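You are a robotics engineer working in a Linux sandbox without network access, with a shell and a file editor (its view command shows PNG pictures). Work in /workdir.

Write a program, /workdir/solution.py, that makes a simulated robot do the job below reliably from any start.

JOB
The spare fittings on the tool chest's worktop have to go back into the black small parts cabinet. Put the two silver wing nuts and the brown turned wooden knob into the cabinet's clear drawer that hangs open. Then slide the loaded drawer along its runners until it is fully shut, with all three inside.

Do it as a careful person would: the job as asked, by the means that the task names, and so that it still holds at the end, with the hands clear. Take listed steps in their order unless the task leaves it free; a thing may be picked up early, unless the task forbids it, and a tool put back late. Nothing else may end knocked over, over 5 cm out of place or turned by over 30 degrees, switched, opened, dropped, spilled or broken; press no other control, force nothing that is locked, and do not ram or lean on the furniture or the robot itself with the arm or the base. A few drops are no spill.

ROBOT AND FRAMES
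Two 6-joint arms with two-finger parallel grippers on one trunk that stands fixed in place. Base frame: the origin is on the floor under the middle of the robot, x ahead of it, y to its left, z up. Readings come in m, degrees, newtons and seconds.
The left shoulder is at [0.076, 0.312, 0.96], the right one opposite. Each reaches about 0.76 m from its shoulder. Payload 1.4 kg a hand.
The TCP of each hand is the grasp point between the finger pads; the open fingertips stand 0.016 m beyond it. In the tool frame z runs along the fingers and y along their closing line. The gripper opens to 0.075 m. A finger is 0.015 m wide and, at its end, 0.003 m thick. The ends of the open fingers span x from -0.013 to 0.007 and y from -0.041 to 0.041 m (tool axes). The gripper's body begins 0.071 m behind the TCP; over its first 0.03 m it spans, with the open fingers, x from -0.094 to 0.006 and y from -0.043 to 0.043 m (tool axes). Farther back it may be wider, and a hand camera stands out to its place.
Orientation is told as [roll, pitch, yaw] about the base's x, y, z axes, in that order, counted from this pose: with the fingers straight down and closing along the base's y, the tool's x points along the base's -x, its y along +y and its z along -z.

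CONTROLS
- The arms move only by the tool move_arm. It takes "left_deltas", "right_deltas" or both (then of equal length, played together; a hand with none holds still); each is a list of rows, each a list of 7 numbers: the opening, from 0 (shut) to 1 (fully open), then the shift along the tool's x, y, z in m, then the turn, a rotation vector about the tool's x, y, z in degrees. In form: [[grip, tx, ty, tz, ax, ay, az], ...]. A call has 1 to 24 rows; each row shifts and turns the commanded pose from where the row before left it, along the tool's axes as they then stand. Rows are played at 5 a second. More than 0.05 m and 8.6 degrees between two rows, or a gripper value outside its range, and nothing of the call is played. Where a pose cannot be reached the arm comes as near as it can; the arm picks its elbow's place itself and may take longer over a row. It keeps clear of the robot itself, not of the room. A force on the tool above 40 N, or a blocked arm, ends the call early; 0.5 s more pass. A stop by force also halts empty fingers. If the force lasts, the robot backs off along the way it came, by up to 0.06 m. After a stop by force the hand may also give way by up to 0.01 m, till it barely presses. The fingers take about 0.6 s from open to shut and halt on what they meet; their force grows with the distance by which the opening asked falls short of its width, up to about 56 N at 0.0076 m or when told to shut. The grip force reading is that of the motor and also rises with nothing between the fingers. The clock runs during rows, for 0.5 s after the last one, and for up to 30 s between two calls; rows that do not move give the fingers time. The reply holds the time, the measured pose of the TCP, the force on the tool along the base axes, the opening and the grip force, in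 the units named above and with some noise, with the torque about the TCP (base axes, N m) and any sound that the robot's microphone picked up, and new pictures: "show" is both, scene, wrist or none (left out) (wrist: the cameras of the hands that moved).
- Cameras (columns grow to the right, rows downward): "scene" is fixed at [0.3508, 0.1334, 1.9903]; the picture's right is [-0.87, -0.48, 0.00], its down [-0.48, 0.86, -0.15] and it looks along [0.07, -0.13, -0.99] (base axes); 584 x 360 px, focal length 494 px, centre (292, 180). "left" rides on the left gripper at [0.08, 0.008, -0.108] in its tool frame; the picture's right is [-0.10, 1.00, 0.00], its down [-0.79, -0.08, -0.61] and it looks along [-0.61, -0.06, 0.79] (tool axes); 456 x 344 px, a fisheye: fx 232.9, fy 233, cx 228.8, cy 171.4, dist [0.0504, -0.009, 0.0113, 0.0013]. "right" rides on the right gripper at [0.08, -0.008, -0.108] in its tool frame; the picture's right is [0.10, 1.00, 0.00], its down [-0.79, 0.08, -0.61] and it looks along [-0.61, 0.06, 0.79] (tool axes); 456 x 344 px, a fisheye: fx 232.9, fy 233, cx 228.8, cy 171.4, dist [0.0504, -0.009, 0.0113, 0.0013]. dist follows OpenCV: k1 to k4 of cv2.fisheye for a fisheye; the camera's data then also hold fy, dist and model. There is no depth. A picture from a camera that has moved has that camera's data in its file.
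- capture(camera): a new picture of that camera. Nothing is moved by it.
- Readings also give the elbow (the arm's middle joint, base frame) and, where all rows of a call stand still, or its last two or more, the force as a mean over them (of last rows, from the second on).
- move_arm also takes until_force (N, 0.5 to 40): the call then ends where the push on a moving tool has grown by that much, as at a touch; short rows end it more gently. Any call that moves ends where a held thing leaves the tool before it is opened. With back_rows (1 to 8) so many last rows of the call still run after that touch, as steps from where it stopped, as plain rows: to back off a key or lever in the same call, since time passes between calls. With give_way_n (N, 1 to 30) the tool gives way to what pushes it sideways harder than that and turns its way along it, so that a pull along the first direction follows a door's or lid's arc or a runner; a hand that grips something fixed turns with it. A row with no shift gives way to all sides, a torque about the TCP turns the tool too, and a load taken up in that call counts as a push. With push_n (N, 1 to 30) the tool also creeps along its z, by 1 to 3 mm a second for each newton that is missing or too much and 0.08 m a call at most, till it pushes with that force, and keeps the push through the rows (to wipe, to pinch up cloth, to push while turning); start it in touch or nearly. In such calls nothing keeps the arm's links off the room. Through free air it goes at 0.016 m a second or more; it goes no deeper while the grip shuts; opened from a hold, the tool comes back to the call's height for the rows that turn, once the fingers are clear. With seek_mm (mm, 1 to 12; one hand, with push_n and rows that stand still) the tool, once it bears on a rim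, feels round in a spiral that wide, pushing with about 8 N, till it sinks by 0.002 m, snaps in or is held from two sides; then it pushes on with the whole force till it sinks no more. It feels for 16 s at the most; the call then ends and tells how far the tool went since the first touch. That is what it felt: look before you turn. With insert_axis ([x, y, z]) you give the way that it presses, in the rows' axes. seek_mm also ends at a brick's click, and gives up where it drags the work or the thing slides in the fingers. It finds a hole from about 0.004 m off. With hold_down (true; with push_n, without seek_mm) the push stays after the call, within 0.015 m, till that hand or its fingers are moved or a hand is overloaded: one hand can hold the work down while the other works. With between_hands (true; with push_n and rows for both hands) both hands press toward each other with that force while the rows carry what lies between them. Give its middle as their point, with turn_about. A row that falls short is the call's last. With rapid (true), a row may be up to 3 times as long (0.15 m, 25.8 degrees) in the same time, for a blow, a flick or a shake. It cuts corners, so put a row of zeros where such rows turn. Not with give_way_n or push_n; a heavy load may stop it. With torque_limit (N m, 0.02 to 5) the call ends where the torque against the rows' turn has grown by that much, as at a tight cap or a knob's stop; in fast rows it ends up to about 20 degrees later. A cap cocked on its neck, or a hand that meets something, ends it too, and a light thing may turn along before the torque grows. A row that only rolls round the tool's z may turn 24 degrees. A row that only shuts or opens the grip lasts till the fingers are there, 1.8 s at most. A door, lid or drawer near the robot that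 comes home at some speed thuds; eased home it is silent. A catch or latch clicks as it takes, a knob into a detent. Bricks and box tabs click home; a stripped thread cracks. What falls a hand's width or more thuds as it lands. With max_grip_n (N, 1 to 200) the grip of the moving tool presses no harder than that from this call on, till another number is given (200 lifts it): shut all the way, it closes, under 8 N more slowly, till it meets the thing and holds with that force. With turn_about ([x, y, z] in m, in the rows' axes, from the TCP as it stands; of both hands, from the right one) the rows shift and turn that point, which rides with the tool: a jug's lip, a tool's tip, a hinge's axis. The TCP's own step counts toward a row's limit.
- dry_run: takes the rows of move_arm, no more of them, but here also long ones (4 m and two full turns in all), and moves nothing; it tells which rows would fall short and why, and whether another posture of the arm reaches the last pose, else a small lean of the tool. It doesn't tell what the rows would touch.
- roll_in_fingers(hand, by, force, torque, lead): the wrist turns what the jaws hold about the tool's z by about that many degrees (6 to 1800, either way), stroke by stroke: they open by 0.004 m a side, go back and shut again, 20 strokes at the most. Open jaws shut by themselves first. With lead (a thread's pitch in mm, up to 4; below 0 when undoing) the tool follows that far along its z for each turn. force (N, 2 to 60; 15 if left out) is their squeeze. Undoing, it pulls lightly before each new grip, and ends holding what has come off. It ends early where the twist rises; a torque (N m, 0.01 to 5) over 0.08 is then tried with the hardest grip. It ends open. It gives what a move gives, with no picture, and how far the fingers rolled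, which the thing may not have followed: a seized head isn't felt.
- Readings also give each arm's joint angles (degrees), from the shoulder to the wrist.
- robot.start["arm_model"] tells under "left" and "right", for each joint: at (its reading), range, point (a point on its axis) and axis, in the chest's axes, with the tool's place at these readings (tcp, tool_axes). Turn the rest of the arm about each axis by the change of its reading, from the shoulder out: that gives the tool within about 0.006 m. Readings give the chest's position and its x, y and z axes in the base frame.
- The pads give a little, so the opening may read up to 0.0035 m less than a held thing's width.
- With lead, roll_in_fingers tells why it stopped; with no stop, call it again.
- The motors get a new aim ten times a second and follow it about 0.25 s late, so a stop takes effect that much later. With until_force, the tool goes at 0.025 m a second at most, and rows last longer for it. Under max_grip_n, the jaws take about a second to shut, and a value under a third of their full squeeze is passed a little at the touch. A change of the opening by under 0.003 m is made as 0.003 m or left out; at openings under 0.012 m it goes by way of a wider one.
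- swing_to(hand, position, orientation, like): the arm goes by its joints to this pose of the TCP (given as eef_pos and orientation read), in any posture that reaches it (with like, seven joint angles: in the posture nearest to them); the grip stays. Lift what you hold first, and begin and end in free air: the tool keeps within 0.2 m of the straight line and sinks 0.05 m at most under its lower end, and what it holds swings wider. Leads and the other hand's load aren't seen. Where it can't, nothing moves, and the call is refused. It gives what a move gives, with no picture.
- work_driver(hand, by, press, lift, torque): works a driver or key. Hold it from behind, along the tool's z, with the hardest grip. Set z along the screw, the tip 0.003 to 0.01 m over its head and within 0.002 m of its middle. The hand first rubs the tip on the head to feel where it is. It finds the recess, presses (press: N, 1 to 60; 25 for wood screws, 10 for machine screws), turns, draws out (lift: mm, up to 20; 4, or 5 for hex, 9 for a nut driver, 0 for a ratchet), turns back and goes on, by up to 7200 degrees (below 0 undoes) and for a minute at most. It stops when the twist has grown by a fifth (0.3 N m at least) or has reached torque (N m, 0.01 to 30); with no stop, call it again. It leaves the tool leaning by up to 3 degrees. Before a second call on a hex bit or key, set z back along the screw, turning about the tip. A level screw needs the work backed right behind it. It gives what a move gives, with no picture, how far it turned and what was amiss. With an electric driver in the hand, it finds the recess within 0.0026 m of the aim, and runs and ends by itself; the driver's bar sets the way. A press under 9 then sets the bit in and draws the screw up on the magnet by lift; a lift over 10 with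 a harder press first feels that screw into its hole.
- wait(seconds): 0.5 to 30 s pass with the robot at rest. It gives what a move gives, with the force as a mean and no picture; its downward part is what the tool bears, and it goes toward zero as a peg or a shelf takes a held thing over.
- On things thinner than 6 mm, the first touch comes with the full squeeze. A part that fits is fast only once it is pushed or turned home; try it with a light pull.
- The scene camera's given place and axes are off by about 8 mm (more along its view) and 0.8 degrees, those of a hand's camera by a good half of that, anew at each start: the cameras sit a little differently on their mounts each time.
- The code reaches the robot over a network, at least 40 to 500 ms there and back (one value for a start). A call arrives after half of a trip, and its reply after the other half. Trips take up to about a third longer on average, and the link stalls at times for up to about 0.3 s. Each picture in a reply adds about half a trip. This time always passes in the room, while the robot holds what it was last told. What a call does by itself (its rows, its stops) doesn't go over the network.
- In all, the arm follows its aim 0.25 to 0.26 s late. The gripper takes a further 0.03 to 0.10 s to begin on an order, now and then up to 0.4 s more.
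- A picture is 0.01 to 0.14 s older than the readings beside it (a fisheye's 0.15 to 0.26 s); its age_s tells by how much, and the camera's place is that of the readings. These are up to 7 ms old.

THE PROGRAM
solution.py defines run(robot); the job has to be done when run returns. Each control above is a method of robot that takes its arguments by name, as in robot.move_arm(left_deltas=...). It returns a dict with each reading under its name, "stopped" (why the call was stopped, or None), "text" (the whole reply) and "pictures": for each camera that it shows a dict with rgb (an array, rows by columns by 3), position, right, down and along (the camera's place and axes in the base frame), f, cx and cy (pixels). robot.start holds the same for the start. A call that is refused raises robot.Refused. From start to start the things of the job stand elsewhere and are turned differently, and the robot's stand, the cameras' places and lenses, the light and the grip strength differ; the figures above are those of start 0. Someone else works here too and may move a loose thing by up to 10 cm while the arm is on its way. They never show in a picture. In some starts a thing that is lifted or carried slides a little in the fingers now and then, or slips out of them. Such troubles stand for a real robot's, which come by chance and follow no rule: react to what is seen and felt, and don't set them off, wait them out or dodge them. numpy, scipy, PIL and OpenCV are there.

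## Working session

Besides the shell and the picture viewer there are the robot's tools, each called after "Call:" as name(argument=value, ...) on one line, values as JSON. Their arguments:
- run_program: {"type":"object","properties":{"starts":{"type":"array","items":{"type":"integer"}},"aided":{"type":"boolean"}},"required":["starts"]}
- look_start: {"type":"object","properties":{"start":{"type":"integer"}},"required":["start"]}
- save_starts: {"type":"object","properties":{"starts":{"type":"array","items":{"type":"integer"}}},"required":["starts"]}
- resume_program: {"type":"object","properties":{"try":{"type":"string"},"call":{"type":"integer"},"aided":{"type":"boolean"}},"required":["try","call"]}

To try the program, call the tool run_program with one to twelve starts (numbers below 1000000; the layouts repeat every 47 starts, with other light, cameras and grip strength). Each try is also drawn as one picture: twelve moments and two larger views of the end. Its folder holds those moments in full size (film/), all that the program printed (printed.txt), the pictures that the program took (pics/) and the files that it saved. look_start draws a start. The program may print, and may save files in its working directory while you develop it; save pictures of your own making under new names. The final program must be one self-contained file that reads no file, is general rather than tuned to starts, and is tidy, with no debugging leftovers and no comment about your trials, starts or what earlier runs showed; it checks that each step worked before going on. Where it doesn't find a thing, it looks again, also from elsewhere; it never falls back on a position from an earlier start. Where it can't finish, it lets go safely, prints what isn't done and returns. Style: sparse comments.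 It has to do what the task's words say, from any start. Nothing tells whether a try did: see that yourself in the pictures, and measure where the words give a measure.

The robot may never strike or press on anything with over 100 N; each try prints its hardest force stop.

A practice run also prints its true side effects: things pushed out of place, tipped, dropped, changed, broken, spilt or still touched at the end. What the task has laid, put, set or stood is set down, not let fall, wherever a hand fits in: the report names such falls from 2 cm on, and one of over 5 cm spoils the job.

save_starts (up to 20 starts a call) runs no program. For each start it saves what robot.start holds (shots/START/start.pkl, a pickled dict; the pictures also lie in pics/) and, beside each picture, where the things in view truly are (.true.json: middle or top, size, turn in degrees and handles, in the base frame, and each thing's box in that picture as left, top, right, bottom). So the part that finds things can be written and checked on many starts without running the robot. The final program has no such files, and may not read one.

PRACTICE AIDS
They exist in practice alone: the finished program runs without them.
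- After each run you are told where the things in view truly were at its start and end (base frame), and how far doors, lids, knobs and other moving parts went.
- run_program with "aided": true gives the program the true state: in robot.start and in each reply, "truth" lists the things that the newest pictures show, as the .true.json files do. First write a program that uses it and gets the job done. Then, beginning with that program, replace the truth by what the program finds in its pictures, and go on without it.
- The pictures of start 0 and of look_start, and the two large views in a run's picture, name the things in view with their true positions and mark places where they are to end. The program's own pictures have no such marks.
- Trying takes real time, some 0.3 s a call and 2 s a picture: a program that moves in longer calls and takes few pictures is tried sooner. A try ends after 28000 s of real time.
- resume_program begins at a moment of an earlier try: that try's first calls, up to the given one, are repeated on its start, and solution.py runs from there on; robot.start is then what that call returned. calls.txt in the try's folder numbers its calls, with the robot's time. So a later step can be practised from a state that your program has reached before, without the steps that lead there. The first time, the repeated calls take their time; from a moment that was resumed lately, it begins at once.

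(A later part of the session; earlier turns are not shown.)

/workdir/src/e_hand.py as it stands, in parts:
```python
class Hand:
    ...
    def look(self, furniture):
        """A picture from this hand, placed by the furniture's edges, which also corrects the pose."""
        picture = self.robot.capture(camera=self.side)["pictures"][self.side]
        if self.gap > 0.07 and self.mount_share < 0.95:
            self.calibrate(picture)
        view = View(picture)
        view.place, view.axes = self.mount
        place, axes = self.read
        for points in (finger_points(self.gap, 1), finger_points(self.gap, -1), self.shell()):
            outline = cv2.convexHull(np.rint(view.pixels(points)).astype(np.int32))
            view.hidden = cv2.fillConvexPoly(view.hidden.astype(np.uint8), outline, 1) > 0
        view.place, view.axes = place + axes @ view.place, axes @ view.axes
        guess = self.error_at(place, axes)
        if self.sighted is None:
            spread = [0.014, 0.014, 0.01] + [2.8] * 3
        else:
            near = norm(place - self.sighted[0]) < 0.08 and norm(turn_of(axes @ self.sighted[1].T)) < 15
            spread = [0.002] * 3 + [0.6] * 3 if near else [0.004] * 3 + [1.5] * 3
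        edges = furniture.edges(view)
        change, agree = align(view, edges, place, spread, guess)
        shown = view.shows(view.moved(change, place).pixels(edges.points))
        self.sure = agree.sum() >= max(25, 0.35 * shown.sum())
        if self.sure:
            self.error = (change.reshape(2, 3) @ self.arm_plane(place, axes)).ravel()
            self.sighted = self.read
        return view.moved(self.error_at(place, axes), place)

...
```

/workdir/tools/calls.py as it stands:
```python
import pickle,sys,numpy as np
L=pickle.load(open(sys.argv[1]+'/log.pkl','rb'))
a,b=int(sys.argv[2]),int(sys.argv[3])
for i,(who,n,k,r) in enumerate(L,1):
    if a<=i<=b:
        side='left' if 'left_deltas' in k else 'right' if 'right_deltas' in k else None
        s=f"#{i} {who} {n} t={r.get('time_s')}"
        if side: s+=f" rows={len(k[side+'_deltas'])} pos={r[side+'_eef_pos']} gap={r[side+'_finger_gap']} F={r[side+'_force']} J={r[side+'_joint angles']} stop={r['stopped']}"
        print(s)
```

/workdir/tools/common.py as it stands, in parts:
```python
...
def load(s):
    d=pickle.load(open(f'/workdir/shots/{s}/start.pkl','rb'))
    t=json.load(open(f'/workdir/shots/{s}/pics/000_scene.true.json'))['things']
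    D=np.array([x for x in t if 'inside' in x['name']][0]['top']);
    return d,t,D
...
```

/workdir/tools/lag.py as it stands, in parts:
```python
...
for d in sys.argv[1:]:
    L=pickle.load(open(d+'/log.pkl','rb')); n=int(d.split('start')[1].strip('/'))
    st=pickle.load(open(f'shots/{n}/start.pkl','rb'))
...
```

Call:
run_program(starts=[42,29,35,8,11,43], aided=true)

```text
start 42: the program ran to its end; ended at 225 s after 114 calls; force stops 0; side effects: none; picture: runs/011_start42/film.png
truly, at the start (base frame, m): wing nut middle [0.628, 0.039, 0.88], turned -62.0 degrees; bottom right small parts cabinet drawer inside top [0.717, -0.009, 0.882], turned -90.0 degrees; wing nut middle [0.566, -0.038, 0.88], turned 96.0 degrees; turned wooden knob middle [0.417, -0.152, 0.889], turned 109.0 degrees; bottom right small parts cabinet drawer middle [0.716, -0.009, 0.93], slid to 0.1248 (shut 0.0, open 0.125); eraser middle [0.45, 0.139, 0.876], turned -90.0 degrees; ruler middle [0.28, 0.52, 0.851], turned 0.0 degrees; sanding block middle [0.22, 0.59, 0.865], turned -10.0 degrees; wax tin lid middle [0.42, 0.63, 0.881], turned -90.0 degrees; wax tin middle [0.42, 0.63, 0.866], turned -90.0 degrees; top tool chest drawer middle [0.576, 0.12, 0.744], slid to 0.0 (shut 0.0, open 0.445); second tool chest drawer middle [0.576, 0.12, 0.609], slid to 0.0 (shut 0.0, open 0.445)
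truly, at the end (base frame, m): wing nut middle [0.856, -0.012, 0.887], turned -73.0 degrees; bottom right small parts cabinet drawer inside top [0.842, -0.009, 0.882], turned -90.0 degrees; wing nut middle [0.842, 0.002, 0.891], turned -146.0 degrees; turned wooden knob middle [0.886, 0.028, 0.901], turned 122.0 degrees; bottom right small parts cabinet drawer middle [0.84, -0.009, 0.93], slid to -0.0 (shut 0.0, open 0.125); ruler middle [0.28, 0.52, 0.851], turned 0.0 degrees; sanding block middle [0.22, 0.59, 0.865], turned -10.0 degrees; wax tin lid middle [0.42, 0.63, 0.881], turned -90.0 degrees; wax tin middle [0.42, 0.63, 0.866], turned -90.0 degrees; eraser middle [0.45, 0.139, 0.876], turned -90.0 degrees; walnut panel middle [0.2, 0.81, 0.861], turned -93.0 degrees; leather strop middle [0.05, 0.745, 0.86], turned -90.0 degrees; oil bottle cap middle [0.51, 0.77, 1.003], turned -90.0 degrees
truly, parts that move: bottom right small parts cabinet drawer slides from 0 (shut) to 125 (open) mm: 124.8 at the start, 0 to 124.8 on the way, -0 at the end; top tool chest drawer slides from 0 (shut) to 445 (open) mm: 0 at the start, 0 to 0 on the way, 0 at the end; second tool chest drawer slides from 0 (shut) to 445 (open) mm: 0 at the start, 0 to 0 on the way, 0 at the end; top left small parts cabinet drawer slides from 0 (shut) to 125 (open) mm: 0 at the start, 0 to 0 on the way, 0 at the end; bottom left small parts cabinet drawer slides from 0 (shut) to 125 (open) mm: 0 at the start, 0 to 0 on the way, 0 at the end; top middle small parts cabinet drawer slides from 0 (shut) to 125 (open) mm: 0 at the start, 0 to 0 on the way, 0 at the end; bottom middle small parts cabinet drawer slides from 0 (shut) to 125 (open) mm: 0 at the start, 0 to 0 on the way, 0 at the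 end; top right small parts cabinet drawer slides from 0 (shut) to 125 (open) mm: 0 at the start, 0 to 0 on the way, 0 at the end
 145.8 #73 Trying again: the hand doesn't get round the nut.
 225.0 #114 Done: the wing nuts and the knob are in the drawer, and it is shut.

start 29: the program ran to its end; ended at 486 s after 278 calls; force stops 0; side effects: none; picture: runs/011_start29/film.png
truly, at the start (base frame, m): wing nut middle [0.601, -0.043, 0.88], turned -5.0 degrees; bottom right small parts cabinet drawer inside top [0.717, -0.009, 0.882], turned -90.0 degrees; wing nut middle [0.448, -0.037, 0.88], turned -52.0 degrees; turned wooden knob middle [0.546, -0.01, 0.889], turned 172.0 degrees; bottom right small parts cabinet drawer middle [0.716, -0.009, 0.93], slid to 0.1248 (shut 0.0, open 0.125); ruler middle [0.28, 0.52, 0.851], turned 0.0 degrees; eraser middle [0.45, 0.126, 0.876], turned -90.0 degrees; wax tin lid middle [0.42, 0.63, 0.881], turned -90.0 degrees; wax tin middle [0.42, 0.63, 0.866], turned -90.0 degrees; top tool chest drawer middle [0.576, 0.12, 0.744], slid to 0.0 (shut 0.0, open 0.445); second tool chest drawer middle [0.576, 0.12, 0.609], slid to 0.0 (shut 0.0, open 0.445)
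truly, at the end (base frame, m): wing nut middle [0.601, -0.043, 0.88], turned -5.0 degrees; bottom right small parts cabinet drawer inside top [0.717, -0.009, 0.882], turned -90.0 degrees; wing nut middle [0.396, -0.075, 0.88], turned 93.0 degrees; turned wooden knob middle [0.745, 0.029, 0.897], turned 102.0 degrees; bottom right small parts cabinet drawer middle [0.716, -0.009, 0.93], slid to 0.1244 (shut 0.0, open 0.125); ruler middle [0.28, 0.52, 0.851], turned 0.0 degrees; wax tin lid middle [0.42, 0.63, 0.881], turned -90.0 degrees; wax tin middle [0.42, 0.63, 0.866], turned -90.0 degrees; eraser middle [0.45, 0.126, 0.876], turned -90.0 degrees; oil bottle middle [0.51, 0.77, 0.929], turned -90.0 degrees
truly, parts that move: bottom right small parts cabinet drawer slides from 0 (shut) to 125 (open) mm: 124.8 at the start, 124.4 to 124.8 on the way, 124.4 at the end; top tool chest drawer slides from 0 (shut) to 445 (open) mm: 0 at the start, 0 to 0 on the way, 0 at the end; second tool chest drawer slides from 0 (shut) to 445 (open) mm: 0 at the start, 0 to 0 on the way, 0 at the end; top left small parts cabinet drawer slides from 0 (shut) to 125 (open) mm: 0 at the start, 0 to 0 on the way, 0 at the end; bottom left small parts cabinet drawer slides from 0 (shut) to 125 (open) mm: 0 at the start, 0 to 0 on the way, 0 at the end; top middle small parts cabinet drawer slides from 0 (shut) to 125 (open) mm: 0 at the start, 0 to 0 on the way, 0 at the end; bottom middle small parts cabinet drawer slides from 0 (shut) to 125 (open) mm: 0 at the start, 0 to 0 on the way, 0 at the end; top right small parts cabinet drawer slides from 0 (shut) to 125 (open) mm: 0 at the start, 0 to 0 on the way, 0 at the end
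  79.4 #40 Trying again: the left hand doesn't reach into the drawer.
 115.1 #60 Trying again: the left hand doesn't reach into the drawer.
 152.2 #80 Trying again: the left hand doesn't reach into the drawer.
 187.9 #99 Trying again: the left hand doesn't reach into the drawer.
 222.3 #118 Trying again: the left hand doesn't reach into the drawer.
 257.3 #136 Trying again: the left hand doesn't reach into the drawer.
 291.6 #156 Trying again: the right hand doesn't reach into the drawer.
 321.8 #175 Trying again: the right hand doesn't reach into the drawer.
 352.7 #195 Trying again: the right hand doesn't reach into the drawer.
 383.4 #215 Trying again: the right hand doesn't reach into the drawer.
 414.4 #235 Trying again: the right hand doesn't reach into the drawer.
 446.4 #255 Trying again: the right hand doesn't reach into the drawer.
 478.3 #275 STOPPED stopped in row 6 (right hand): the held thing left the tool; the commanded pose is now the measured one ['play', 'follow', 'line', 'pick', 'store', 'new']
 478.3 #275 Trying again: the nut has slipped out.
 485.4 #278 Not done: not all parts could be put into the drawer. Outside the drawer: 2 wing nut(s) and 0 knob; the drawer isn't shut.

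start 35: the program ran to its end; ended at 213 s after 101 calls; force stops 0; side effects: none; picture: runs/011_start35/film.png
truly, at the start (base frame, m): wing nut middle [0.524, 0.228, 0.88], turned -31.0 degrees; bottom right small parts cabinet drawer inside top [0.717, -0.009, 0.882], turned -90.0 degrees; wing nut middle [0.428, 0.181, 0.88], turned 140.0 degrees; turned wooden knob middle [0.61, 0.019, 0.889], turned 84.0 degrees; bottom right small parts cabinet drawer middle [0.716, -0.009, 0.93], slid to 0.1248 (shut 0.0, open 0.125); eraser middle [0.45, 0.377, 0.876], turned -90.0 degrees; ruler middle [0.28, 0.52, 0.851], turned 0.0 degrees; sanding block middle [0.22, 0.59, 0.865], turned -10.0 degrees; wax tin lid middle [0.42, 0.63, 0.881], turned -90.0 degrees; wax tin middle [0.42, 0.63, 0.866], turned -90.0 degrees; top tool chest drawer middle [0.576, 0.12, 0.744], slid to 0.0 (shut 0.0, open 0.445); second tool chest drawer middle [0.576, 0.12, 0.609], slid to 0.0 (shut 0.0, open 0.445)
truly, at the end (base frame, m): bottom right small parts cabinet drawer inside top [0.842, -0.009, 0.882], turned -90.0 degrees; wing nut middle [0.894, -0.037, 0.888], turned 103.0 degrees; turned wooden knob middle [0.83, -0.024, 0.901], turned 60.0 degrees; bottom right small parts cabinet drawer middle [0.84, -0.009, 0.93], slid to -0.0 (shut 0.0, open 0.125); ruler middle [0.28, 0.52, 0.851], turned 0.0 degrees; sanding block middle [0.22, 0.59, 0.865], turned -10.0 degrees; wax tin lid middle [0.42, 0.63, 0.881], turned -90.0 degrees; wax tin middle [0.42, 0.63, 0.866], turned -90.0 degrees; eraser middle [0.45, 0.377, 0.876], turned -90.0 degrees; walnut panel middle [0.2, 0.81, 0.861], turned -93.0 degrees; leather strop middle [0.05, 0.745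, 0.86], turned -90.0 degrees; oil bottle cap middle [0.51, 0.77, 1.003], turned -90.0 degrees; pencil middle [0.295, 0.85, 0.854], turned -86.0 degrees; oil bottle middle [0.51, 0.77, 0.929], turned -90.0 degrees
truly, parts that move: bottom right small parts cabinet drawer slides from 0 (shut) to 125 (open) mm: 124.8 at the start, -0 to 124.8 on the way, -0 at the end; top tool chest drawer slides from 0 (shut) to 445 (open) mm: 0 at the start, 0 to 0 on the way, 0 at the end; second tool chest drawer slides from 0 (shut) to 445 (open) mm: 0 at the start, 0 to 0 on the way, 0 at the end; top left small parts cabinet drawer slides from 0 (shut) to 125 (open) mm: 0 at the start, 0 to 0 on the way, 0 at the end; top middle small parts cabinet drawer slides from 0 (shut) to 125 (open) mm: 0 at the start, 0 to 0 on the way, 0 at the end; bottom left small parts cabinet drawer slides from 0 (shut) to 125 (open) mm: 0 at the start, 0 to 0 on the way, 0 at the end; bottom middle small parts cabinet drawer slides from 0 (shut) to 125 (open) mm: 0 at the start, 0 to 0 on the way, 0 at the end; top right small parts cabinet drawer slides from 0 (shut) to 125 (open) mm: 0 at the start, 0 to 0 on the way, 0 at the end
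 212.3 #101 Done: the wing nuts and the knob are in the drawer, and it is shut.

start 8: the program ran to its end; ended at 169 s after 92 calls; force stops 0; side effects: none; picture: runs/011_start8/film.png
truly, at the start (base frame, m): wing nut middle [0.386, 0.139, 0.88], turned -160.0 degrees; bottom right small parts cabinet drawer inside top [0.717, -0.009, 0.882], turned -90.0 degrees; wing nut middle [0.444, 0.063, 0.88], turned 62.0 degrees; turned wooden knob middle [0.603, -0.05, 0.889], turned 164.0 degrees; bottom right small parts cabinet drawer middle [0.716, -0.009, 0.93], slid to 0.1248 (shut 0.0, open 0.125); eraser middle [0.45, 0.232, 0.876], turned -90.0 degrees; ruler middle [0.28, 0.52, 0.851], turned 0.0 degrees; wax tin lid middle [0.42, 0.63, 0.881], turned -90.0 degrees; wax tin middle [0.42, 0.63, 0.866], turned -90.0 degrees; top tool chest drawer middle [0.576, 0.12, 0.744], slid to 0.0 (shut 0.0, open 0.445); second tool chest drawer middle [0.576, 0.12, 0.609], slid to 0.0 (shut 0.0, open 0.445)
truly, at the end (base frame, m): wing nut middle [0.903, -0.055, 0.893], turned 132.0 degrees; bottom right small parts cabinet drawer inside top [0.842, -0.009, 0.882], turned -90.0 degrees; turned wooden knob middle [0.811, -0.02, 0.901], turned 109.0 degrees; bottom right small parts cabinet drawer middle [0.84, -0.009, 0.93], slid to -0.0 (shut 0.0, open 0.125); ruler middle [0.28, 0.52, 0.851], turned 0.0 degrees; wax tin lid middle [0.42, 0.63, 0.881], turned -90.0 degrees; wax tin middle [0.42, 0.63, 0.866], turned -90.0 degrees; eraser middle [0.45, 0.232, 0.876], turned -90.0 degrees; oil bottle middle [0.51, 0.77, 0.929], turned -90.0 degrees
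truly, parts that move: bottom right small parts cabinet drawer slides from 0 (shut) to 125 (open) mm: 124.8 at the start, -0 to 124.8 on the way, -0 at the end; top tool chest drawer slides from 0 (shut) to 445 (open) mm: 0 at the start, 0 to 0 on the way, 0 at the end; second tool chest drawer slides from 0 (shut) to 445 (open) mm: 0 at the start, 0 to 0 on the way, 0 at the end; top left small parts cabinet drawer slides from 0 (shut) to 125 (open) mm: 0 at the start, 0 to 0 on the way, 0 at the end; top middle small parts cabinet drawer slides from 0 (shut) to 125 (open) mm: 0 at the start, 0 to 0 on the way, 0 at the end; bottom left small parts cabinet drawer slides from 0 (shut) to 125 (open) mm: 0 at the start, 0 to 0 on the way, 0 at the end; bottom middle small parts cabinet drawer slides from 0 (shut) to 125 (open) mm: 0 at the start, 0 to 0 on the way, 0 at the end; top right small parts cabinet drawer slides from 0 (shut) to 125 (open) mm: 0 at the start, 0 to 0 on the way, 0 at the end
 169.3 #92 Done: the wing nuts and the knob are in the drawer, and it is shut.

start 11: the program ran to its end; ended at 244 s after 124 calls; force stops 0; side effects: none; picture: runs/011_start11/film.png
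truly, at the start (base frame, m): wing nut middle [0.57, 0.042, 0.88], turned -77.0 degrees; bottom right small parts cabinet drawer inside top [0.717, -0.009, 0.882], turned -90.0 degrees; wing nut middle [0.455, -0.103, 0.88], turned 70.0 degrees; turned wooden knob middle [0.688, -0.132, 0.889], turned -175.0 degrees; bottom right small parts cabinet drawer middle [0.716, -0.009, 0.93], slid to 0.1248 (shut 0.0, open 0.125); ruler middle [0.28, 0.52, 0.851], turned 0.0 degrees; eraser middle [0.45, 0.125, 0.876], turned -90.0 degrees; sanding block middle [0.22, 0.59, 0.865], turned -10.0 degrees; wax tin lid middle [0.42, 0.63, 0.881], turned -90.0 degrees; wax tin middle [0.42, 0.63, 0.866], turned -90.0 degrees; top tool chest drawer middle [0.576, 0.12, 0.744], slid to 0.0 (shut 0.0, open 0.445); second tool chest drawer middle [0.576, 0.12, 0.609], slid to 0.0 (shut 0.0, open 0.445)
truly, at the end (base frame, m): wing nut middle [0.896, -0.04, 0.892], turned -20.0 degrees; bottom right small parts cabinet drawer inside top [0.841, -0.009, 0.882], turned -90.0 degrees; turned wooden knob middle [0.89, 0.023, 0.897], turned 58.0 degrees; bottom right small parts cabinet drawer middle [0.84, -0.009, 0.93], slid to 0.0007 (shut 0.0, open 0.125); ruler middle [0.28, 0.52, 0.851], turned 0.0 degrees; sanding block middle [0.22, 0.59, 0.865], turned -10.0 degrees; wax tin lid middle [0.42, 0.63, 0.881], turned -90.0 degrees; wax tin middle [0.42, 0.63, 0.866], turned -90.0 degrees; leather strop middle [0.05, 0.745, 0.86], turned -90.0 degrees; eraser middle [0.45, 0.125, 0.876], turned -90.0 degrees; oil bottle cap middle [0.51, 0.77, 1.003], turned -90.0 degrees
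truly, parts that move: bottom right small parts cabinet drawer slides from 0 (shut) to 125 (open) mm: 124.8 at the start, -0 to 124.8 on the way, 0.7 at the end; top tool chest drawer slides from 0 (shut) to 445 (open) mm: 0 at the start, 0 to 0 on the way, 0 at the end; second tool chest drawer slides from 0 (shut) to 445 (open) mm: 0 at the start, 0 to 0 on the way, 0 at the end; top left small parts cabinet drawer slides from 0 (shut) to 125 (open) mm: 0 at the start, 0 to 0 on the way, 0 at the end; top middle small parts cabinet drawer slides from 0 (shut) to 125 (open) mm: 0 at the start, 0 to 0 on the way, 0 at the end; bottom left small parts cabinet drawer slides from 0 (shut) to 125 (open) mm: 0 at the start, 0 to 0 on the way, 0 at the end; bottom middle small parts cabinet drawer slides from 0 (shut) to 125 (open) mm: 0 at the start, 0 to 0 on the way, 0 at the end; top right small parts cabinet drawer slides from 0 (shut) to 125 (open) mm: 0 at the start, 0 to 0 on the way, 0 at the end
  41.7 #17 Trying again: the nut isn't where it was seen.
 243.2 #124 Not done: the drawer doesn't stay shut. Outside the drawer: 0 wing nut(s) and 0 knob; the drawer isn't shut.

start 43: the program ran to its end; ended at 182 s after 95 calls; force stops 0; side effects: none; picture: runs/011_start43/film.png
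truly, at the start (base frame, m): wing nut middle [0.548, 0.059, 0.88], turned -98.0 degrees; bottom right small parts cabinet drawer inside top [0.717, -0.009, 0.882], turned -90.0 degrees; wing nut middle [0.447, -0.087, 0.88], turned 60.0 degrees; turned wooden knob middle [0.664, -0.116, 0.889], turned 83.0 degrees; bottom right small parts cabinet drawer middle [0.716, -0.009, 0.93], slid to 0.1248 (shut 0.0, open 0.125); ruler middle [0.28, 0.52, 0.851], turned 0.0 degrees; eraser middle [0.45, 0.121, 0.876], turned -90.0 degrees; sanding block middle [0.22, 0.59, 0.865], turned -10.0 degrees; top tool chest drawer middle [0.576, 0.12, 0.744], slid to 0.0 (shut 0.0, open 0.445); wax tin lid middle [0.42, 0.63, 0.881], turned -90.0 degrees; wax tin middle [0.42, 0.63, 0.866], turned -90.0 degrees; second tool chest drawer middle [0.576, 0.12, 0.609], slid to 0.0 (shut 0.0, open 0.445)
truly, at the end (base frame, m): bottom right small parts cabinet drawer inside top [0.842, -0.009, 0.882], turned -90.0 degrees; wing nut middle [0.828, -0.04, 0.888], turned -41.0 degrees; turned wooden knob middle [0.837, 0.007, 0.901], turned 42.0 degrees; bottom right small parts cabinet drawer middle [0.84, -0.009, 0.93], slid to -0.0 (shut 0.0, open 0.125); ruler middle [0.28, 0.52, 0.851], turned 0.0 degrees; wax tin lid middle [0.42, 0.63, 0.881], turned -90.0 degrees; wax tin middle [0.42, 0.63, 0.866], turned -90.0 degrees; eraser middle [0.45, 0.121, 0.876], turned -90.0 degrees
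truly, parts that move: bottom right small parts cabinet drawer slides from 0 (shut) to 125 (open) mm: 124.8 at the start, -0 to 124.8 on the way, -0 at the end; top tool chest drawer slides from 0 (shut) to 445 (open) mm: 0 at the start, 0 to 0 on the way, 0 at the end; second tool chest drawer slides from 0 (shut) to 445 (open) mm: 0 at the start, 0 to 0 on the way, 0 at the end; top left small parts cabinet drawer slides from 0 (shut) to 125 (open) mm: 0 at the start, 0 to 0 on the way, 0 at the end; top middle small parts cabinet drawer slides from 0 (shut) to 125 (open) mm: 0 at the start, 0 to 0 on the way, 0 at the end; bottom left small parts cabinet drawer slides from 0 (shut) to 125 (open) mm: 0 at the start, 0 to 0 on the way, 0 at the end; bottom middle small parts cabinet drawer slides from 0 (shut) to 125 (open) mm: 0 at the start, 0 to 0 on the way, 0 at the end; top right small parts cabinet drawer slides from 0 (shut) to 125 (open) mm: 0 at the start, 0 to 0 on the way, 0 at the end
 181.4 #95 Done: the wing nuts and the knob are in the drawer, and it is shut.
```

```bash
cd /workdir; head -40 runs/011_start29/out.txt | cut -c1-200; echo ...; tail -12 runs/011_start29/out.txt| cut -c1-200; echo; tail -14 runs/011_start11/out.txt| cut -c1-200; echo; sed -n '/ #5[0-9] /,/ #9[0-9] /p' runs/011_start42/out.txt | cut -c1-200
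```

```text
   9.1 #5   sees other [454, 131] 90 s0.00; knob [549, -5] 360 s0.95; nut [451, -32] 126 s0.89; nut [604, -38] 174 s0.88
  15.5 #7   look left sure [469, 262, 1067] err [-1, 5, -2] [-0.2  0.5  0.5]
  15.5 #7   sees other [453, 127] 90 s0.00; knob [545, 1] 360 s0.91; nut [452, -31] 120 s0.92
  24.0 #10   look right sure [465, -1, 1076] err [1, 8, 4] [ 2.  -3.6 -3.3]
  24.0 #10   sees other [454, 139] 90 s0.00; knob [549, -8] 360 s0.97; nut [605, -39] 174 s0.96
  28.6 #11 furniture [773, 124, 870] -0.2361002219488536 -0.129 0.124 [np.float64(0.9838709677419355), np.float64(0.9919354838709677)]
  28.6 #11 plan knob [549, -5] 360 s0.95 (('right', 0), 'room', 27, 'cost', 1.0, 'back', 0.09, [30.0, 45.0, 48.0, 51.0, 3.0, -5.0])
  28.6 #11 plan nut [451, -32] 126 s0.89 (('left', 0), 'room', 43, 'cost', 0.9, 'back', 0.06, [-40.0, 39.0, 39.0, 73.0, -4.0, 14.0])
  28.6 #11 plan nut [604, -38] 174 s0.88 (('right', 2), 'room', 14, 'cost', 7.9, 'back', 0.09, [22.0, 41.0, 48.0, 49.0, 3.0, 58.0])
  33.4 #13   look right sure [518, -30, 1001] err [0, 8, 4] [ 1.5 -2.6 -3.8]
  33.4 #13   sees knob [549, -9] 360 s0.98; nut [604, -40] 174 s0.95
  37.1 #16   look right sure [535, -18, 943] err [0, 8, 4] [ 1.5 -2.6 -3.5]
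  37.1 #16   sees knob [546, -11] 360 s0.98; nut [603, -43] 6 s0.90
  41.7 #19 GRIP knob gap 0.0154 miss [0, 0, 0] lead [0, 0, -5] F [-2.6 -1.7  0.6]
  50.0 #23   look right sure [677, -1, 1089] err [-6, 13, 8] [ 4.  -3.8 -1. ]
  63.1 #30   sees other [454, 131] 90 s0.00; nut [451, -32] 126 s0.88; nut [604, -38] 174 s0.88
  63.1 #30 change 0.037215605 0.0138091175
  63.1 #30 MISSING {'nut': 2, 'knob': 0} out 0.0
  63.1 #30 plan nut [451, -32] 126 s0.88 (('left', 0), 'room', 85, 'cost', 0.9, 'back', 0.06, [-40.0, 39.0, 39.0, 73.0, -4.0, 14.0])
  63.1 #30 plan nut [604, -38] 174 s0.88 (('left', 0), 'room', 26, 'cost', 4.1, 'back', 0.045, [-34.0, 26.0, 22.0, 54.0, 10.0, -12.0])
  70.1 #33   look left sure [440, -16, 952] err [-3, 5, -2] [-0.  1.  1.]
  70.1 #33   sees nut [449, -36] 126 s0.93
  72.9 #36   look left sure [443, -27, 916] err [-3, 5, -2] [0.  1.1 1.1]
  72.9 #36   sees nut [448, -37] 126 s0.92
  77.2 #39 GRIP nut gap 0.0115 miss [0, 1, -1] lead [-2, -2, -7] F [-0.4  2.2  0.8]
  79.4 #40 Trying again: the left hand doesn't reach into the drawer.
  80.6 #42   look left sure [440, -26, 951] err [-4, 4, -2] [0.1 1.1 0.8]
  95.9 #49   sees other [454, 131] 90 s0.00; knob(lying) [747, 25] 30 s0.87; nut [452, -33] 126 s0.90; nut [604, -38] 174 s0.87; nut [782, -94] 174 s0.87
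  95.9 #49 change 0.016134683 0.008689067
  95.9 #49 MISSING {'nut': 2, 'knob': 0} out 0.0
  95.9 #49 plan knob(lying) [747, 25] 30 s0.87 (('left', 0), 'room', 3, 'cost', 35.0, 'back', 0.09, [-22.0, 20.0, 23.0, 22.0, 11.0, -56.0])
  95.9 #49 plan nut [452, -33] 126 s0.90 (('left', 0), 'room', 76, 'cost', 1.0, 'back', 0.09, [-39.0, 47.0, 52.0, 61.0, -6.0, 14.0])
  95.9 #49 plan nut [604, -38] 174 s0.87 (('right', 0), 'room', 31, 'cost', 4.1, 'back', 0.09, [27.0, 41.0, 50.0, 40.0, -6.0, 7.0])
  95.9 #49 plan nut [782, -94] 174 s0.87 None
 103.8 #52   look left sure [438, -9, 980] err [-4, 5, -2] [0.  1.1 0.9]
 103.8 #52   sees nut [449, -36] 126 s0.94
 107.2 #55   look left sure [442, -27, 915] err [-4, 5, -2] [0.  1.1 1. ]
 107.2 #55   sees nut [450, -37] 126 s0.95
 112.6 #59 GRIP nut gap 0.0115 miss [0, -1, 0] lead [-2, 2, -9] F [ 0.4 -0.1  2.7]
 115.1 #60 Trying again: the left hand doesn't reach into the drawer.
...
 460.5 #263 plan nut [784, -94] 174 s0.87 None
 466.5 #265   look right sure [406, -87, 936] err [-2, 8, 6] [-0.1 -2.6 -5.3]
 466.5 #265   sees nut(lying) [399, -76] 90 s0.91
 469.1 #268   look right sure [400, -76, 920] err [-2, 8, 6] [-0.1 -2.6 -5.3]
 469.1 #268   sees nut(lying) [400, -80] 105 s0.90
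 476.4 #274 GRIP nut gap 0.0118 miss [-1, 1, 4] lead [-2, -6, -21] F [-0.3  0.6  8.8]
 478.3 #275 STOPPED stopped in row 6 (right hand): the held thing left the tool; the commanded pose is now the measured one ['play', 'follow', 'line', 'pick', 'store', 'new']
 478.3 #275 Trying again: the nut has slipped out.
 485.4 #278   sees other [454, 131] 90 s0.00; knob(lying) [747, 25] 30 s0.87; nut [604, -38] 174 s0.87; nut [398, -70] 96 s0.92; nut [783, -94] 174 s0.83
 485.4 #278 change 0.015471653 0.008695388
 485.4 #278 MISSING {'nut': 2, 'knob': 0} out 0.0
 485.4 #278 Not done: not all parts could be put into the drawer. Outside the drawer: 2 wing nut(s) and 0 knob; the drawer isn't shut.

 180.3 #91   sees other [457, 122] 91 s0.00
 180.3 #91 change 0.6269713 0.020928886
 180.3 #91 MISSING {'nut': 0, 'knob': 0} out 0.125
 185.9 #93   look right sure [607, -45, 985] err [5, -8, -15] [ 0.1  5.6 -2. ]
 191.7 #94 heard click
 191.7 #95   look right sure [748, -41, 992] err [7, -6, -15] [-0.3  5.9 -1.8]
 202.6 #101 PUSHED False 0.0010000000000000009
 208.3 #103   look right sure [731, -49, 987] err [8, -8, -16] [-0.3  5.8 -2.1]
 212.5 #107   look right sure [746, -44, 993] err [8, -9, -16] [-0.3  5.7 -1.6]
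 223.5 #113 PUSHED False 0.0010000000000000009
 229.2 #115   look right sure [729, -45, 987] err [8, -9, -16] [-0.1  5.7 -1.9]
 231.2 #117   look right sure [746, -44, 992] err [8, -9, -16] [-0.1  5.6 -1.5]
 243.2 #124 PUSHED False 0.0010000000000000009
 243.2 #124 Not done: the drawer doesn't stay shut. Outside the drawer: 0 wing nut(s) and 0 knob; the drawer isn't shut.

 106.3 #50   look right sure [700, -4, 1062] err [5, -1, -9] [-1.8  3.3 -0. ]
 121.4 #59   sees other [453, 140] 90 s0.00; nut [631, 42] 114 s0.83
 121.4 #59 change 0.5039557 0.011136211
 121.4 #59 MISSING {'nut': 1, 'knob': 0} out 0.125
 121.4 #59 plan nut [631, 42] 114 s0.83 (('left', 2), 'room', 10, 'cost', 8.0, 'back', 0.09, [-18.0, 34.0, 35.0, 54.0, -29.0, 56.0])
 130.4 #62   look left sure [604, 94, 980] err [3, 5, -10] [-0.8  4.3  1.2]
 130.4 #62   sees nut [633, 35] 120 s0.95
 130.4 #62 plan nut [632, 37] 120 s0.83 (('left', 2), 'room', 10, 'cost', 8.6, 'back', 0.09, [-18.0, 39.0, 48.0, 39.0, -30.0, 49.0])
 133.2 #64   look left sure [604, 88, 967] err [3, 5, -12] [-0.7  4.5  0.9]
 133.2 #64   sees nut [633, 35] 120 s0.91
 137.6 #68   look left sure [617, 67, 919] err [4, 6, -12] [-0.8  4.4  1.3]
 137.6 #68   sees nut [628, 52] 108 s0.76
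 140.2 #69 plan nut [631, 44] 108 s0.83 (('left', 2), 'room', 10, 'cost', 8.3, 'back', 0.045, [-17.0, 29.0, 25.0, 62.0, -33.0, 63.0])
 142.6 #71   look left sure [617, 82, 941] err [4, 6, -11] [-0.9  4.1  1.2]
 142.6 #71   sees nut [636, 36] 108 s0.87
 142.6 #71 plan nut [635, 39] 108 s0.83 (('left', 2), 'room', 5, 'cost', 11.9, 'back', 0.09, [-21.0, 40.0, 50.0, 37.0, -20.0, 52.0])
 145.8 #73   look left sure [603, 86, 968] err [3, 6, -13] [-0.8  4.4  1.1]
 145.8 #73   sees nut [633, 34] 126 s0.94
 145.8 #73 plan nut [632, 35] 126 s0.83 (('left', 2), 'room', 10, 'cost', 8.6, 'back', 0.09, [-20.0, 41.0, 52.0, 34.0, -25.0, 43.0])
 145.8 #73 Trying again: the hand doesn't get round the nut.
 157.2 #77   sees other [453, 141] 90 s0.00; nut [631, 41] 114 s0.84
 157.2 #77 change 0.021599127 0.0075322976
 157.2 #77 MISSING {'nut': 1, 'knob': 0} out 0.125
 157.2 #77 plan nut [631, 41] 114 s0.84 (('left', 2), 'room', 10, 'cost', 8.1, 'back', 0.09, [-19.0, 41.0, 53.0, 34.0, -25.0, 43.0])
 165.8 #80   look left sure [595, 91, 978] err [4, 5, -13] [-0.9  4.3  0.8]
 165.8 #80   sees nut [633, 35] 126 s0.93
 170.2 #84   look left sure [615, 67, 920] err [4, 7, -13] [-0.9  4.3  1.1]
 170.2 #84   sees nut(lying) [639, 26] 150 s0.78
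 174.8 #87 GRIP nut gap 0.0018 miss [0, 0, 1] lead [1, -2, -4] F [-4.   1.9  1.3]
 183.4 #91   look left sure [691, -6, 1066] err [8, 10, -17] [-1.7  5.8 -0.2]
```

```bash
cd /workdir; python3 tools/calls.py runs/011_start11 92 124 | cut -c1-220; grep furniture runs/011_start11/out.txt; grep -n "lying\|GRIP" runs/011_start29/out.txt | grep -v "plan\|sees other" | cut -c1-150
```

```text
#92 play follow swing <genexpr> go move_arm t=185.9 rows=20 pos=[0.5991, -0.0402, 0.9995] gap=0.0 F=[-3.3, -2.6, 0.9] J=[28.4, 31.1, 0.0, 109.4, -52.5, 100.0, 1.1] stop=None
#93 look new push_drawer new work capture t=None
#94 play follow line push_drawer new move_arm t=191.7 rows=24 pos=[0.7389, -0.0382, 1.007] gap=0.0 F=[-8.5, -2.4, 0.3] J=[21.9, 57.0, 0.0, 61.1, -30.5, 93.8, 0.4] stop=None
#95 look new push_drawer new work capture t=None
#96 play push_drawer new work run move_arm t=193.2 rows=2 pos=[0.7402, -0.0382, 1.0062] gap=0.0 F=[-19.0, -7.5, 1.1] J=[21.9, 57.4, 0.0, 59.8, -29.0, 93.6, 0.4] stop=None
#97 play push_drawer new work run move_arm t=194.3 rows=2 pos=[0.741, -0.0381, 1.0064] gap=0.0 F=[-19.0, -6.6, 1.9] J=[21.8, 57.5, 0.0, 58.7, -27.1, 93.6, 0.4] stop=None
#98 play push_drawer new work run move_arm t=195.4 rows=2 pos=[0.7418, -0.038, 1.0062] gap=0.0 F=[-24.0, -9.0, 2.8] J=[21.8, 57.7, 0.0, 57.4, -24.6, 93.6, 0.4] stop=None
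#99 play follow line push_drawer new move_arm t=197.7 rows=8 pos=[0.6845, -0.0388, 1.0053] gap=0.0 F=[9.7, 3.7, -2.4] J=[24.0, 44.2, 0.0, 81.4, -34.1, 95.4, 0.5] stop=None
#100 play follow swing <genexpr> go move_arm t=202.6 rows=21 pos=[0.2749, -0.2934, 1.045] gap=0.0 F=[1.0, 1.4, -0.1] J=[1.7, -17.3, 0.0, 103.8, 75.5, 89.8, -0.4] stop=None
#101 picture_from_above push_drawer new work run capture t=None
#102 play follow swing <genexpr> go move_arm t=208.3 rows=22 pos=[0.7206, -0.0442, 1.0026] gap=0.0 F=[-6.8, -2.9, 1.1] J=[22.1, 52.2, 0.0, 70.4, -34.0, 94.1, 0.3] stop=None
#103 look new push_drawer new work capture t=None
#104 play settle push_drawer new work move_arm t=209.7 rows=2 pos=[0.7199, -0.0395, 1.0063] gap=0.0 F=[5.7, 2.5, 1.6] J=[22.5, 52.4, 0.0, 70.4, -35.5, 94.3, 0.7] stop=None
#105 play settle push_drawer new work move_arm t=210.8 rows=2 pos=[0.7189, -0.0394, 1.0007] gap=0.0 F=[0.0, 0.1, 1.4] J=[22.6, 52.5, 0.0, 70.8, -35.5, 94.4, 0.7] stop=None
#106 play follow line push_drawer new move_arm t=212.5 rows=5 pos=[0.7351, -0.0387, 1.0084] gap=0.0 F=[-7.6, -2.7, 0.4] J=[22.0, 55.9, 0.0, 63.0, -31.3, 93.9, 0.7] stop=None
#107 look new push_drawer new work capture t=None
#108 play push_drawer new work run move_arm t=213.9 rows=2 pos=[0.7377, -0.0378, 1.0082] gap=0.0 F=[-8.4, -2.9, -0.5] J=[22.0, 56.7, 0.0, 61.4, -30.4, 93.9, 0.7] stop=None
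#109 play push_drawer new work run move_arm t=215.0 rows=2 pos=[0.7399, -0.0381, 1.007] gap=0.0 F=[-13.0, -4.9, 0.2] J=[21.9, 57.4, 0.0, 60.3, -30.1, 93.8, 0.7] stop=None
#110 play push_drawer new work run move_arm t=216.1 rows=2 pos=[0.7409, -0.0379, 1.0067] gap=0.0 F=[-20.1, -6.7, 1.9] J=[21.9, 57.5, 0.0, 59.0, -27.5, 93.7, 0.7] stop=None
#111 play follow line push_drawer new move_arm t=218.4 rows=8 pos=[0.6838, -0.0397, 1.0048] gap=0.0 F=[5.7, 2.2, -1.9] J=[24.0, 44.3, 0.0, 82.7, -36.8, 95.8, 0.7] stop=None
#112 play follow swing <genexpr> go move_arm t=223.5 rows=22 pos=[0.2756, -0.2916, 1.0455] gap=0.0 F=[3.2, 1.8, 0.9] J=[2.2, -17.2, 0.0, 103.6, 75.5, 90.0, 0.3] stop=None
#113 picture_from_above push_drawer new work run capture t=None
#114 play follow swing <genexpr> go move_arm t=229.2 rows=22 pos=[0.7175, -0.0408, 1.003] gap=0.0 F=[-3.6, -1.7, 1.1] J=[22.6, 51.7, 0.0, 70.9, -33.9, 94.8, 0.4] stop=None
#115 look new push_drawer new work capture t=None
#116 play follow line push_drawer new move_arm t=231.2 rows=5 pos=[0.7355, -0.0379, 1.0083] gap=0.0 F=[-8.0, -2.9, 0.9] J=[22.1, 56.1, 0.0, 62.6, -31.2, 94.1, 0.4] stop=None
#117 look new push_drawer new work capture t=None
#118 play push_drawer new work run move_arm t=232.7 rows=2 pos=[0.7376, -0.037, 1.0075] gap=0.0 F=[-6.4, -1.5, 0.4] J=[22.1, 56.9, 0.0, 61.4, -30.8, 94.0, 0.4] stop=None
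#119 play push_drawer new work run move_arm t=233.8 rows=2 pos=[0.7401, -0.0376, 1.008] gap=0.0 F=[-10.2, -3.6, -0.1] J=[22.0, 57.4, 0.0, 60.2, -29.8, 93.9, 0.4] stop=None
#120 play push_drawer new work run move_arm t=234.9 rows=2 pos=[0.7408, -0.0374, 1.0077] gap=0.0 F=[-19.4, -8.1, 1.0] J=[22.0, 57.5, 0.0, 58.7, -27.2, 93.9, 0.4] stop=None
#121 play push_drawer new work run move_arm t=236.0 rows=2 pos=[0.7412, -0.0374, 1.0076] gap=0.0 F=[-25.5, -9.2, 2.1] J=[21.9, 57.6, 0.0, 57.7, -25.4, 93.9, 0.4] stop=None
#122 play follow line push_drawer new move_arm t=238.3 rows=8 pos=[0.6836, -0.0392, 1.0065] gap=0.0 F=[6.3, 2.4, -0.7] J=[24.1, 44.1, 0.0, 81.8, -34.9, 95.8, 0.4] stop=None
#123 play follow swing <genexpr> go move_arm t=243.2 rows=21 pos=[0.2754, -0.2897, 1.0465] gap=0.0 F=[1.3, 0.4, 3.1] J=[2.8, -17.0, 0.0, 103.2, 75.8, 90.4, 0.9] stop=None
#124 picture_from_above push_drawer new work run capture t=None
  30.2 #11 furniture [777, 119, 870] 1.1139751587641673 -0.129 0.125 [np.float64(0.9193548387096774), np.float64(0.9758064516129032)]
14:  41.7 #19 GRIP knob gap 0.0154 miss [0, 0, 0] lead [0, 0, -5] F [-2.6 -1.7  0.6]
25:  77.2 #39 GRIP nut gap 0.0115 miss [0, 1, -1] lead [-2, -2, -7] F [-0.4  2.2  0.8]
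39: 112.6 #59 GRIP nut gap 0.0115 miss [0, -1, 0] lead [-2, 2, -9] F [ 0.4 -0.1  2.7]
49: 140.9 #72   sees nut(lying) [441, -45] 300 s0.81
51: 144.2 #75   sees nut(lying) [441, -47] 300 s0.80
52: 149.6 #79 GRIP nut gap 0.0106 miss [0, -1, 1] lead [-2, -1, -8] F [-1.4  2.3  1.2]
62: 178.7 #92   sees nut(lying) [432, -45] 300 s0.83
64: 181.3 #95   sees nut(lying) [432, -45] 300 s0.81
65: 186.0 #98 GRIP nut gap 0.0104 miss [1, 1, 0] lead [-2, -1, -6] F [-2.4  2.7  1. ]
76: 212.0 #111   sees nut(lying) [436, -47] 300 s0.91
78: 215.4 #114   sees nut(lying) [436, -49] 300 s0.90
79: 219.7 #117 GRIP nut gap 0.0109 miss [1, -1, 0] lead [-2, 1, -7] F [-4.3  3.9 -0.6]
90: 246.8 #129   sees nut(lying) [435, -49] 330 s0.92; nut [599, -38] 360 s0.97
92: 250.3 #132   sees nut(lying) [437, -50] 330 s0.90
93: 254.7 #135 GRIP nut gap 0.0106 miss [1, -1, 0] lead [-2, 0, -8] F [-2.4  0.7  2.1]
103: 279.5 #147   sees nut(lying) [423, -55] 345 s0.87
105: 281.6 #149   sees nut(lying) [426, -59] 345 s0.87
106: 289.5 #155 GRIP nut gap 0.0076 miss [5, 2, 8] lead [-4, -13, -28] F [-0.4  1.2 10. ]
116: 310.1 #166   sees nut(lying) [420, -61] 345 s0.86
118: 312.2 #168   sees nut(lying) [425, -64] 345 s0.87
119: 319.6 #174 GRIP nut gap 0.0109 miss [2, 4, 5] lead [-3, -10, -26] F [-3.1 -1.8  8.9]
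129: 340.3 #185   sees nut(lying) [408, -66] 345 s0.86
131: 343.3 #188   sees nut(lying) [409, -68] 345 s0.88
132: 350.7 #194 GRIP nut gap 0.0106 miss [3, 4, 4] lead [-4, -12, -23] F [-0.5  1.3  9.1]
142: 370.3 #205   sees nut(lying) [410, -62] 30 s0.88
144: 373.6 #208   sees nut(lying) [410, -62] 30 s0.88
145: 380.9 #214 GRIP nut gap 0.0109 miss [0, 2, 7] lead [-4, -5, -27] F [-2.3 -1.5  8.8]
155: 402.1 #225   sees nut(lying) [411, -64] 30 s0.86
157: 405.0 #228   sees nut(lying) [411, -64] 30 s0.88
158: 412.3 #234 GRIP nut gap 0.0104 miss [1, 1, 4] lead [-5, -3, -24] F [-1.7 -0.7  8.3]
168: 433.4 #245   sees nut(lying) [410, -68] 60 s0.83
170: 436.4 #248   sees nut(lying) [409, -69] 60 s0.85
171: 443.9 #254 GRIP nut gap 0.0109 miss [-1, 2, 2] lead [-2, -3, -15] F [-4.  -2.2  5.4]
182: 466.5 #265   sees nut(lying) [399, -76] 90 s0.91
184: 469.1 #268   sees nut(lying) [400, -80] 105 s0.90
185: 476.4 #274 GRIP nut gap 0.0118 miss [-1, 1, 4] lead [-2, -6, -21] F [-0.3  0.6  8.8]
```

```bash
cd /workdir; cat > tools/pics.py <<'EOF'
import pickle,sys,cv2,numpy as np
d,out,cols,sc=sys.argv[1],sys.argv[2],int(sys.argv[3]),float(sys.argv[4])
L=pickle.load(open(d+'/log.pkl','rb'));ims=[]
for a in sys.argv[5:]:
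    n,*crop=a.split(':');n=int(n)
    for k,p in L[n-1][3]['pictures'].items():
        im=p['rgb'][...,::-1]
        if crop: x0,y0,x1,y1=map(int,crop[0].split(','));im=im[y0:y1,x0:x1]
        im=cv2.resize(np.ascontiguousarray(im),None,fx=sc,fy=sc,interpolation=cv2.INTER_CUBIC);cv2.putText(im,f'#{n} {k}',(5,18),0,0.55,(0,0,255),2);ims.append(im)
H=max(i.shape[0] for i in ims);W=max(i.shape[1] for i in ims)
ims=[cv2.copyMakeBorder(i,0,H-i.shape[0],0,W-i.shape[1],0) for i in ims]
while len(ims)%cols: ims.append(np.zeros_like(ims[0]))
cv2.imwrite(out,np.vstack([np.hstack(ims[i:i+cols]) for i in range(0,len(ims),cols)]))
EOF
python3 tools/pics.py runs/011_start29 v/a.png 3 2.5 5:110,20,330,240 30:110,20,330,240 278:110,20,330,240; python3 tools/pics.py runs/011_start11 v/b.png 3 1.2 93 95 107
```

```text
(no output)
```

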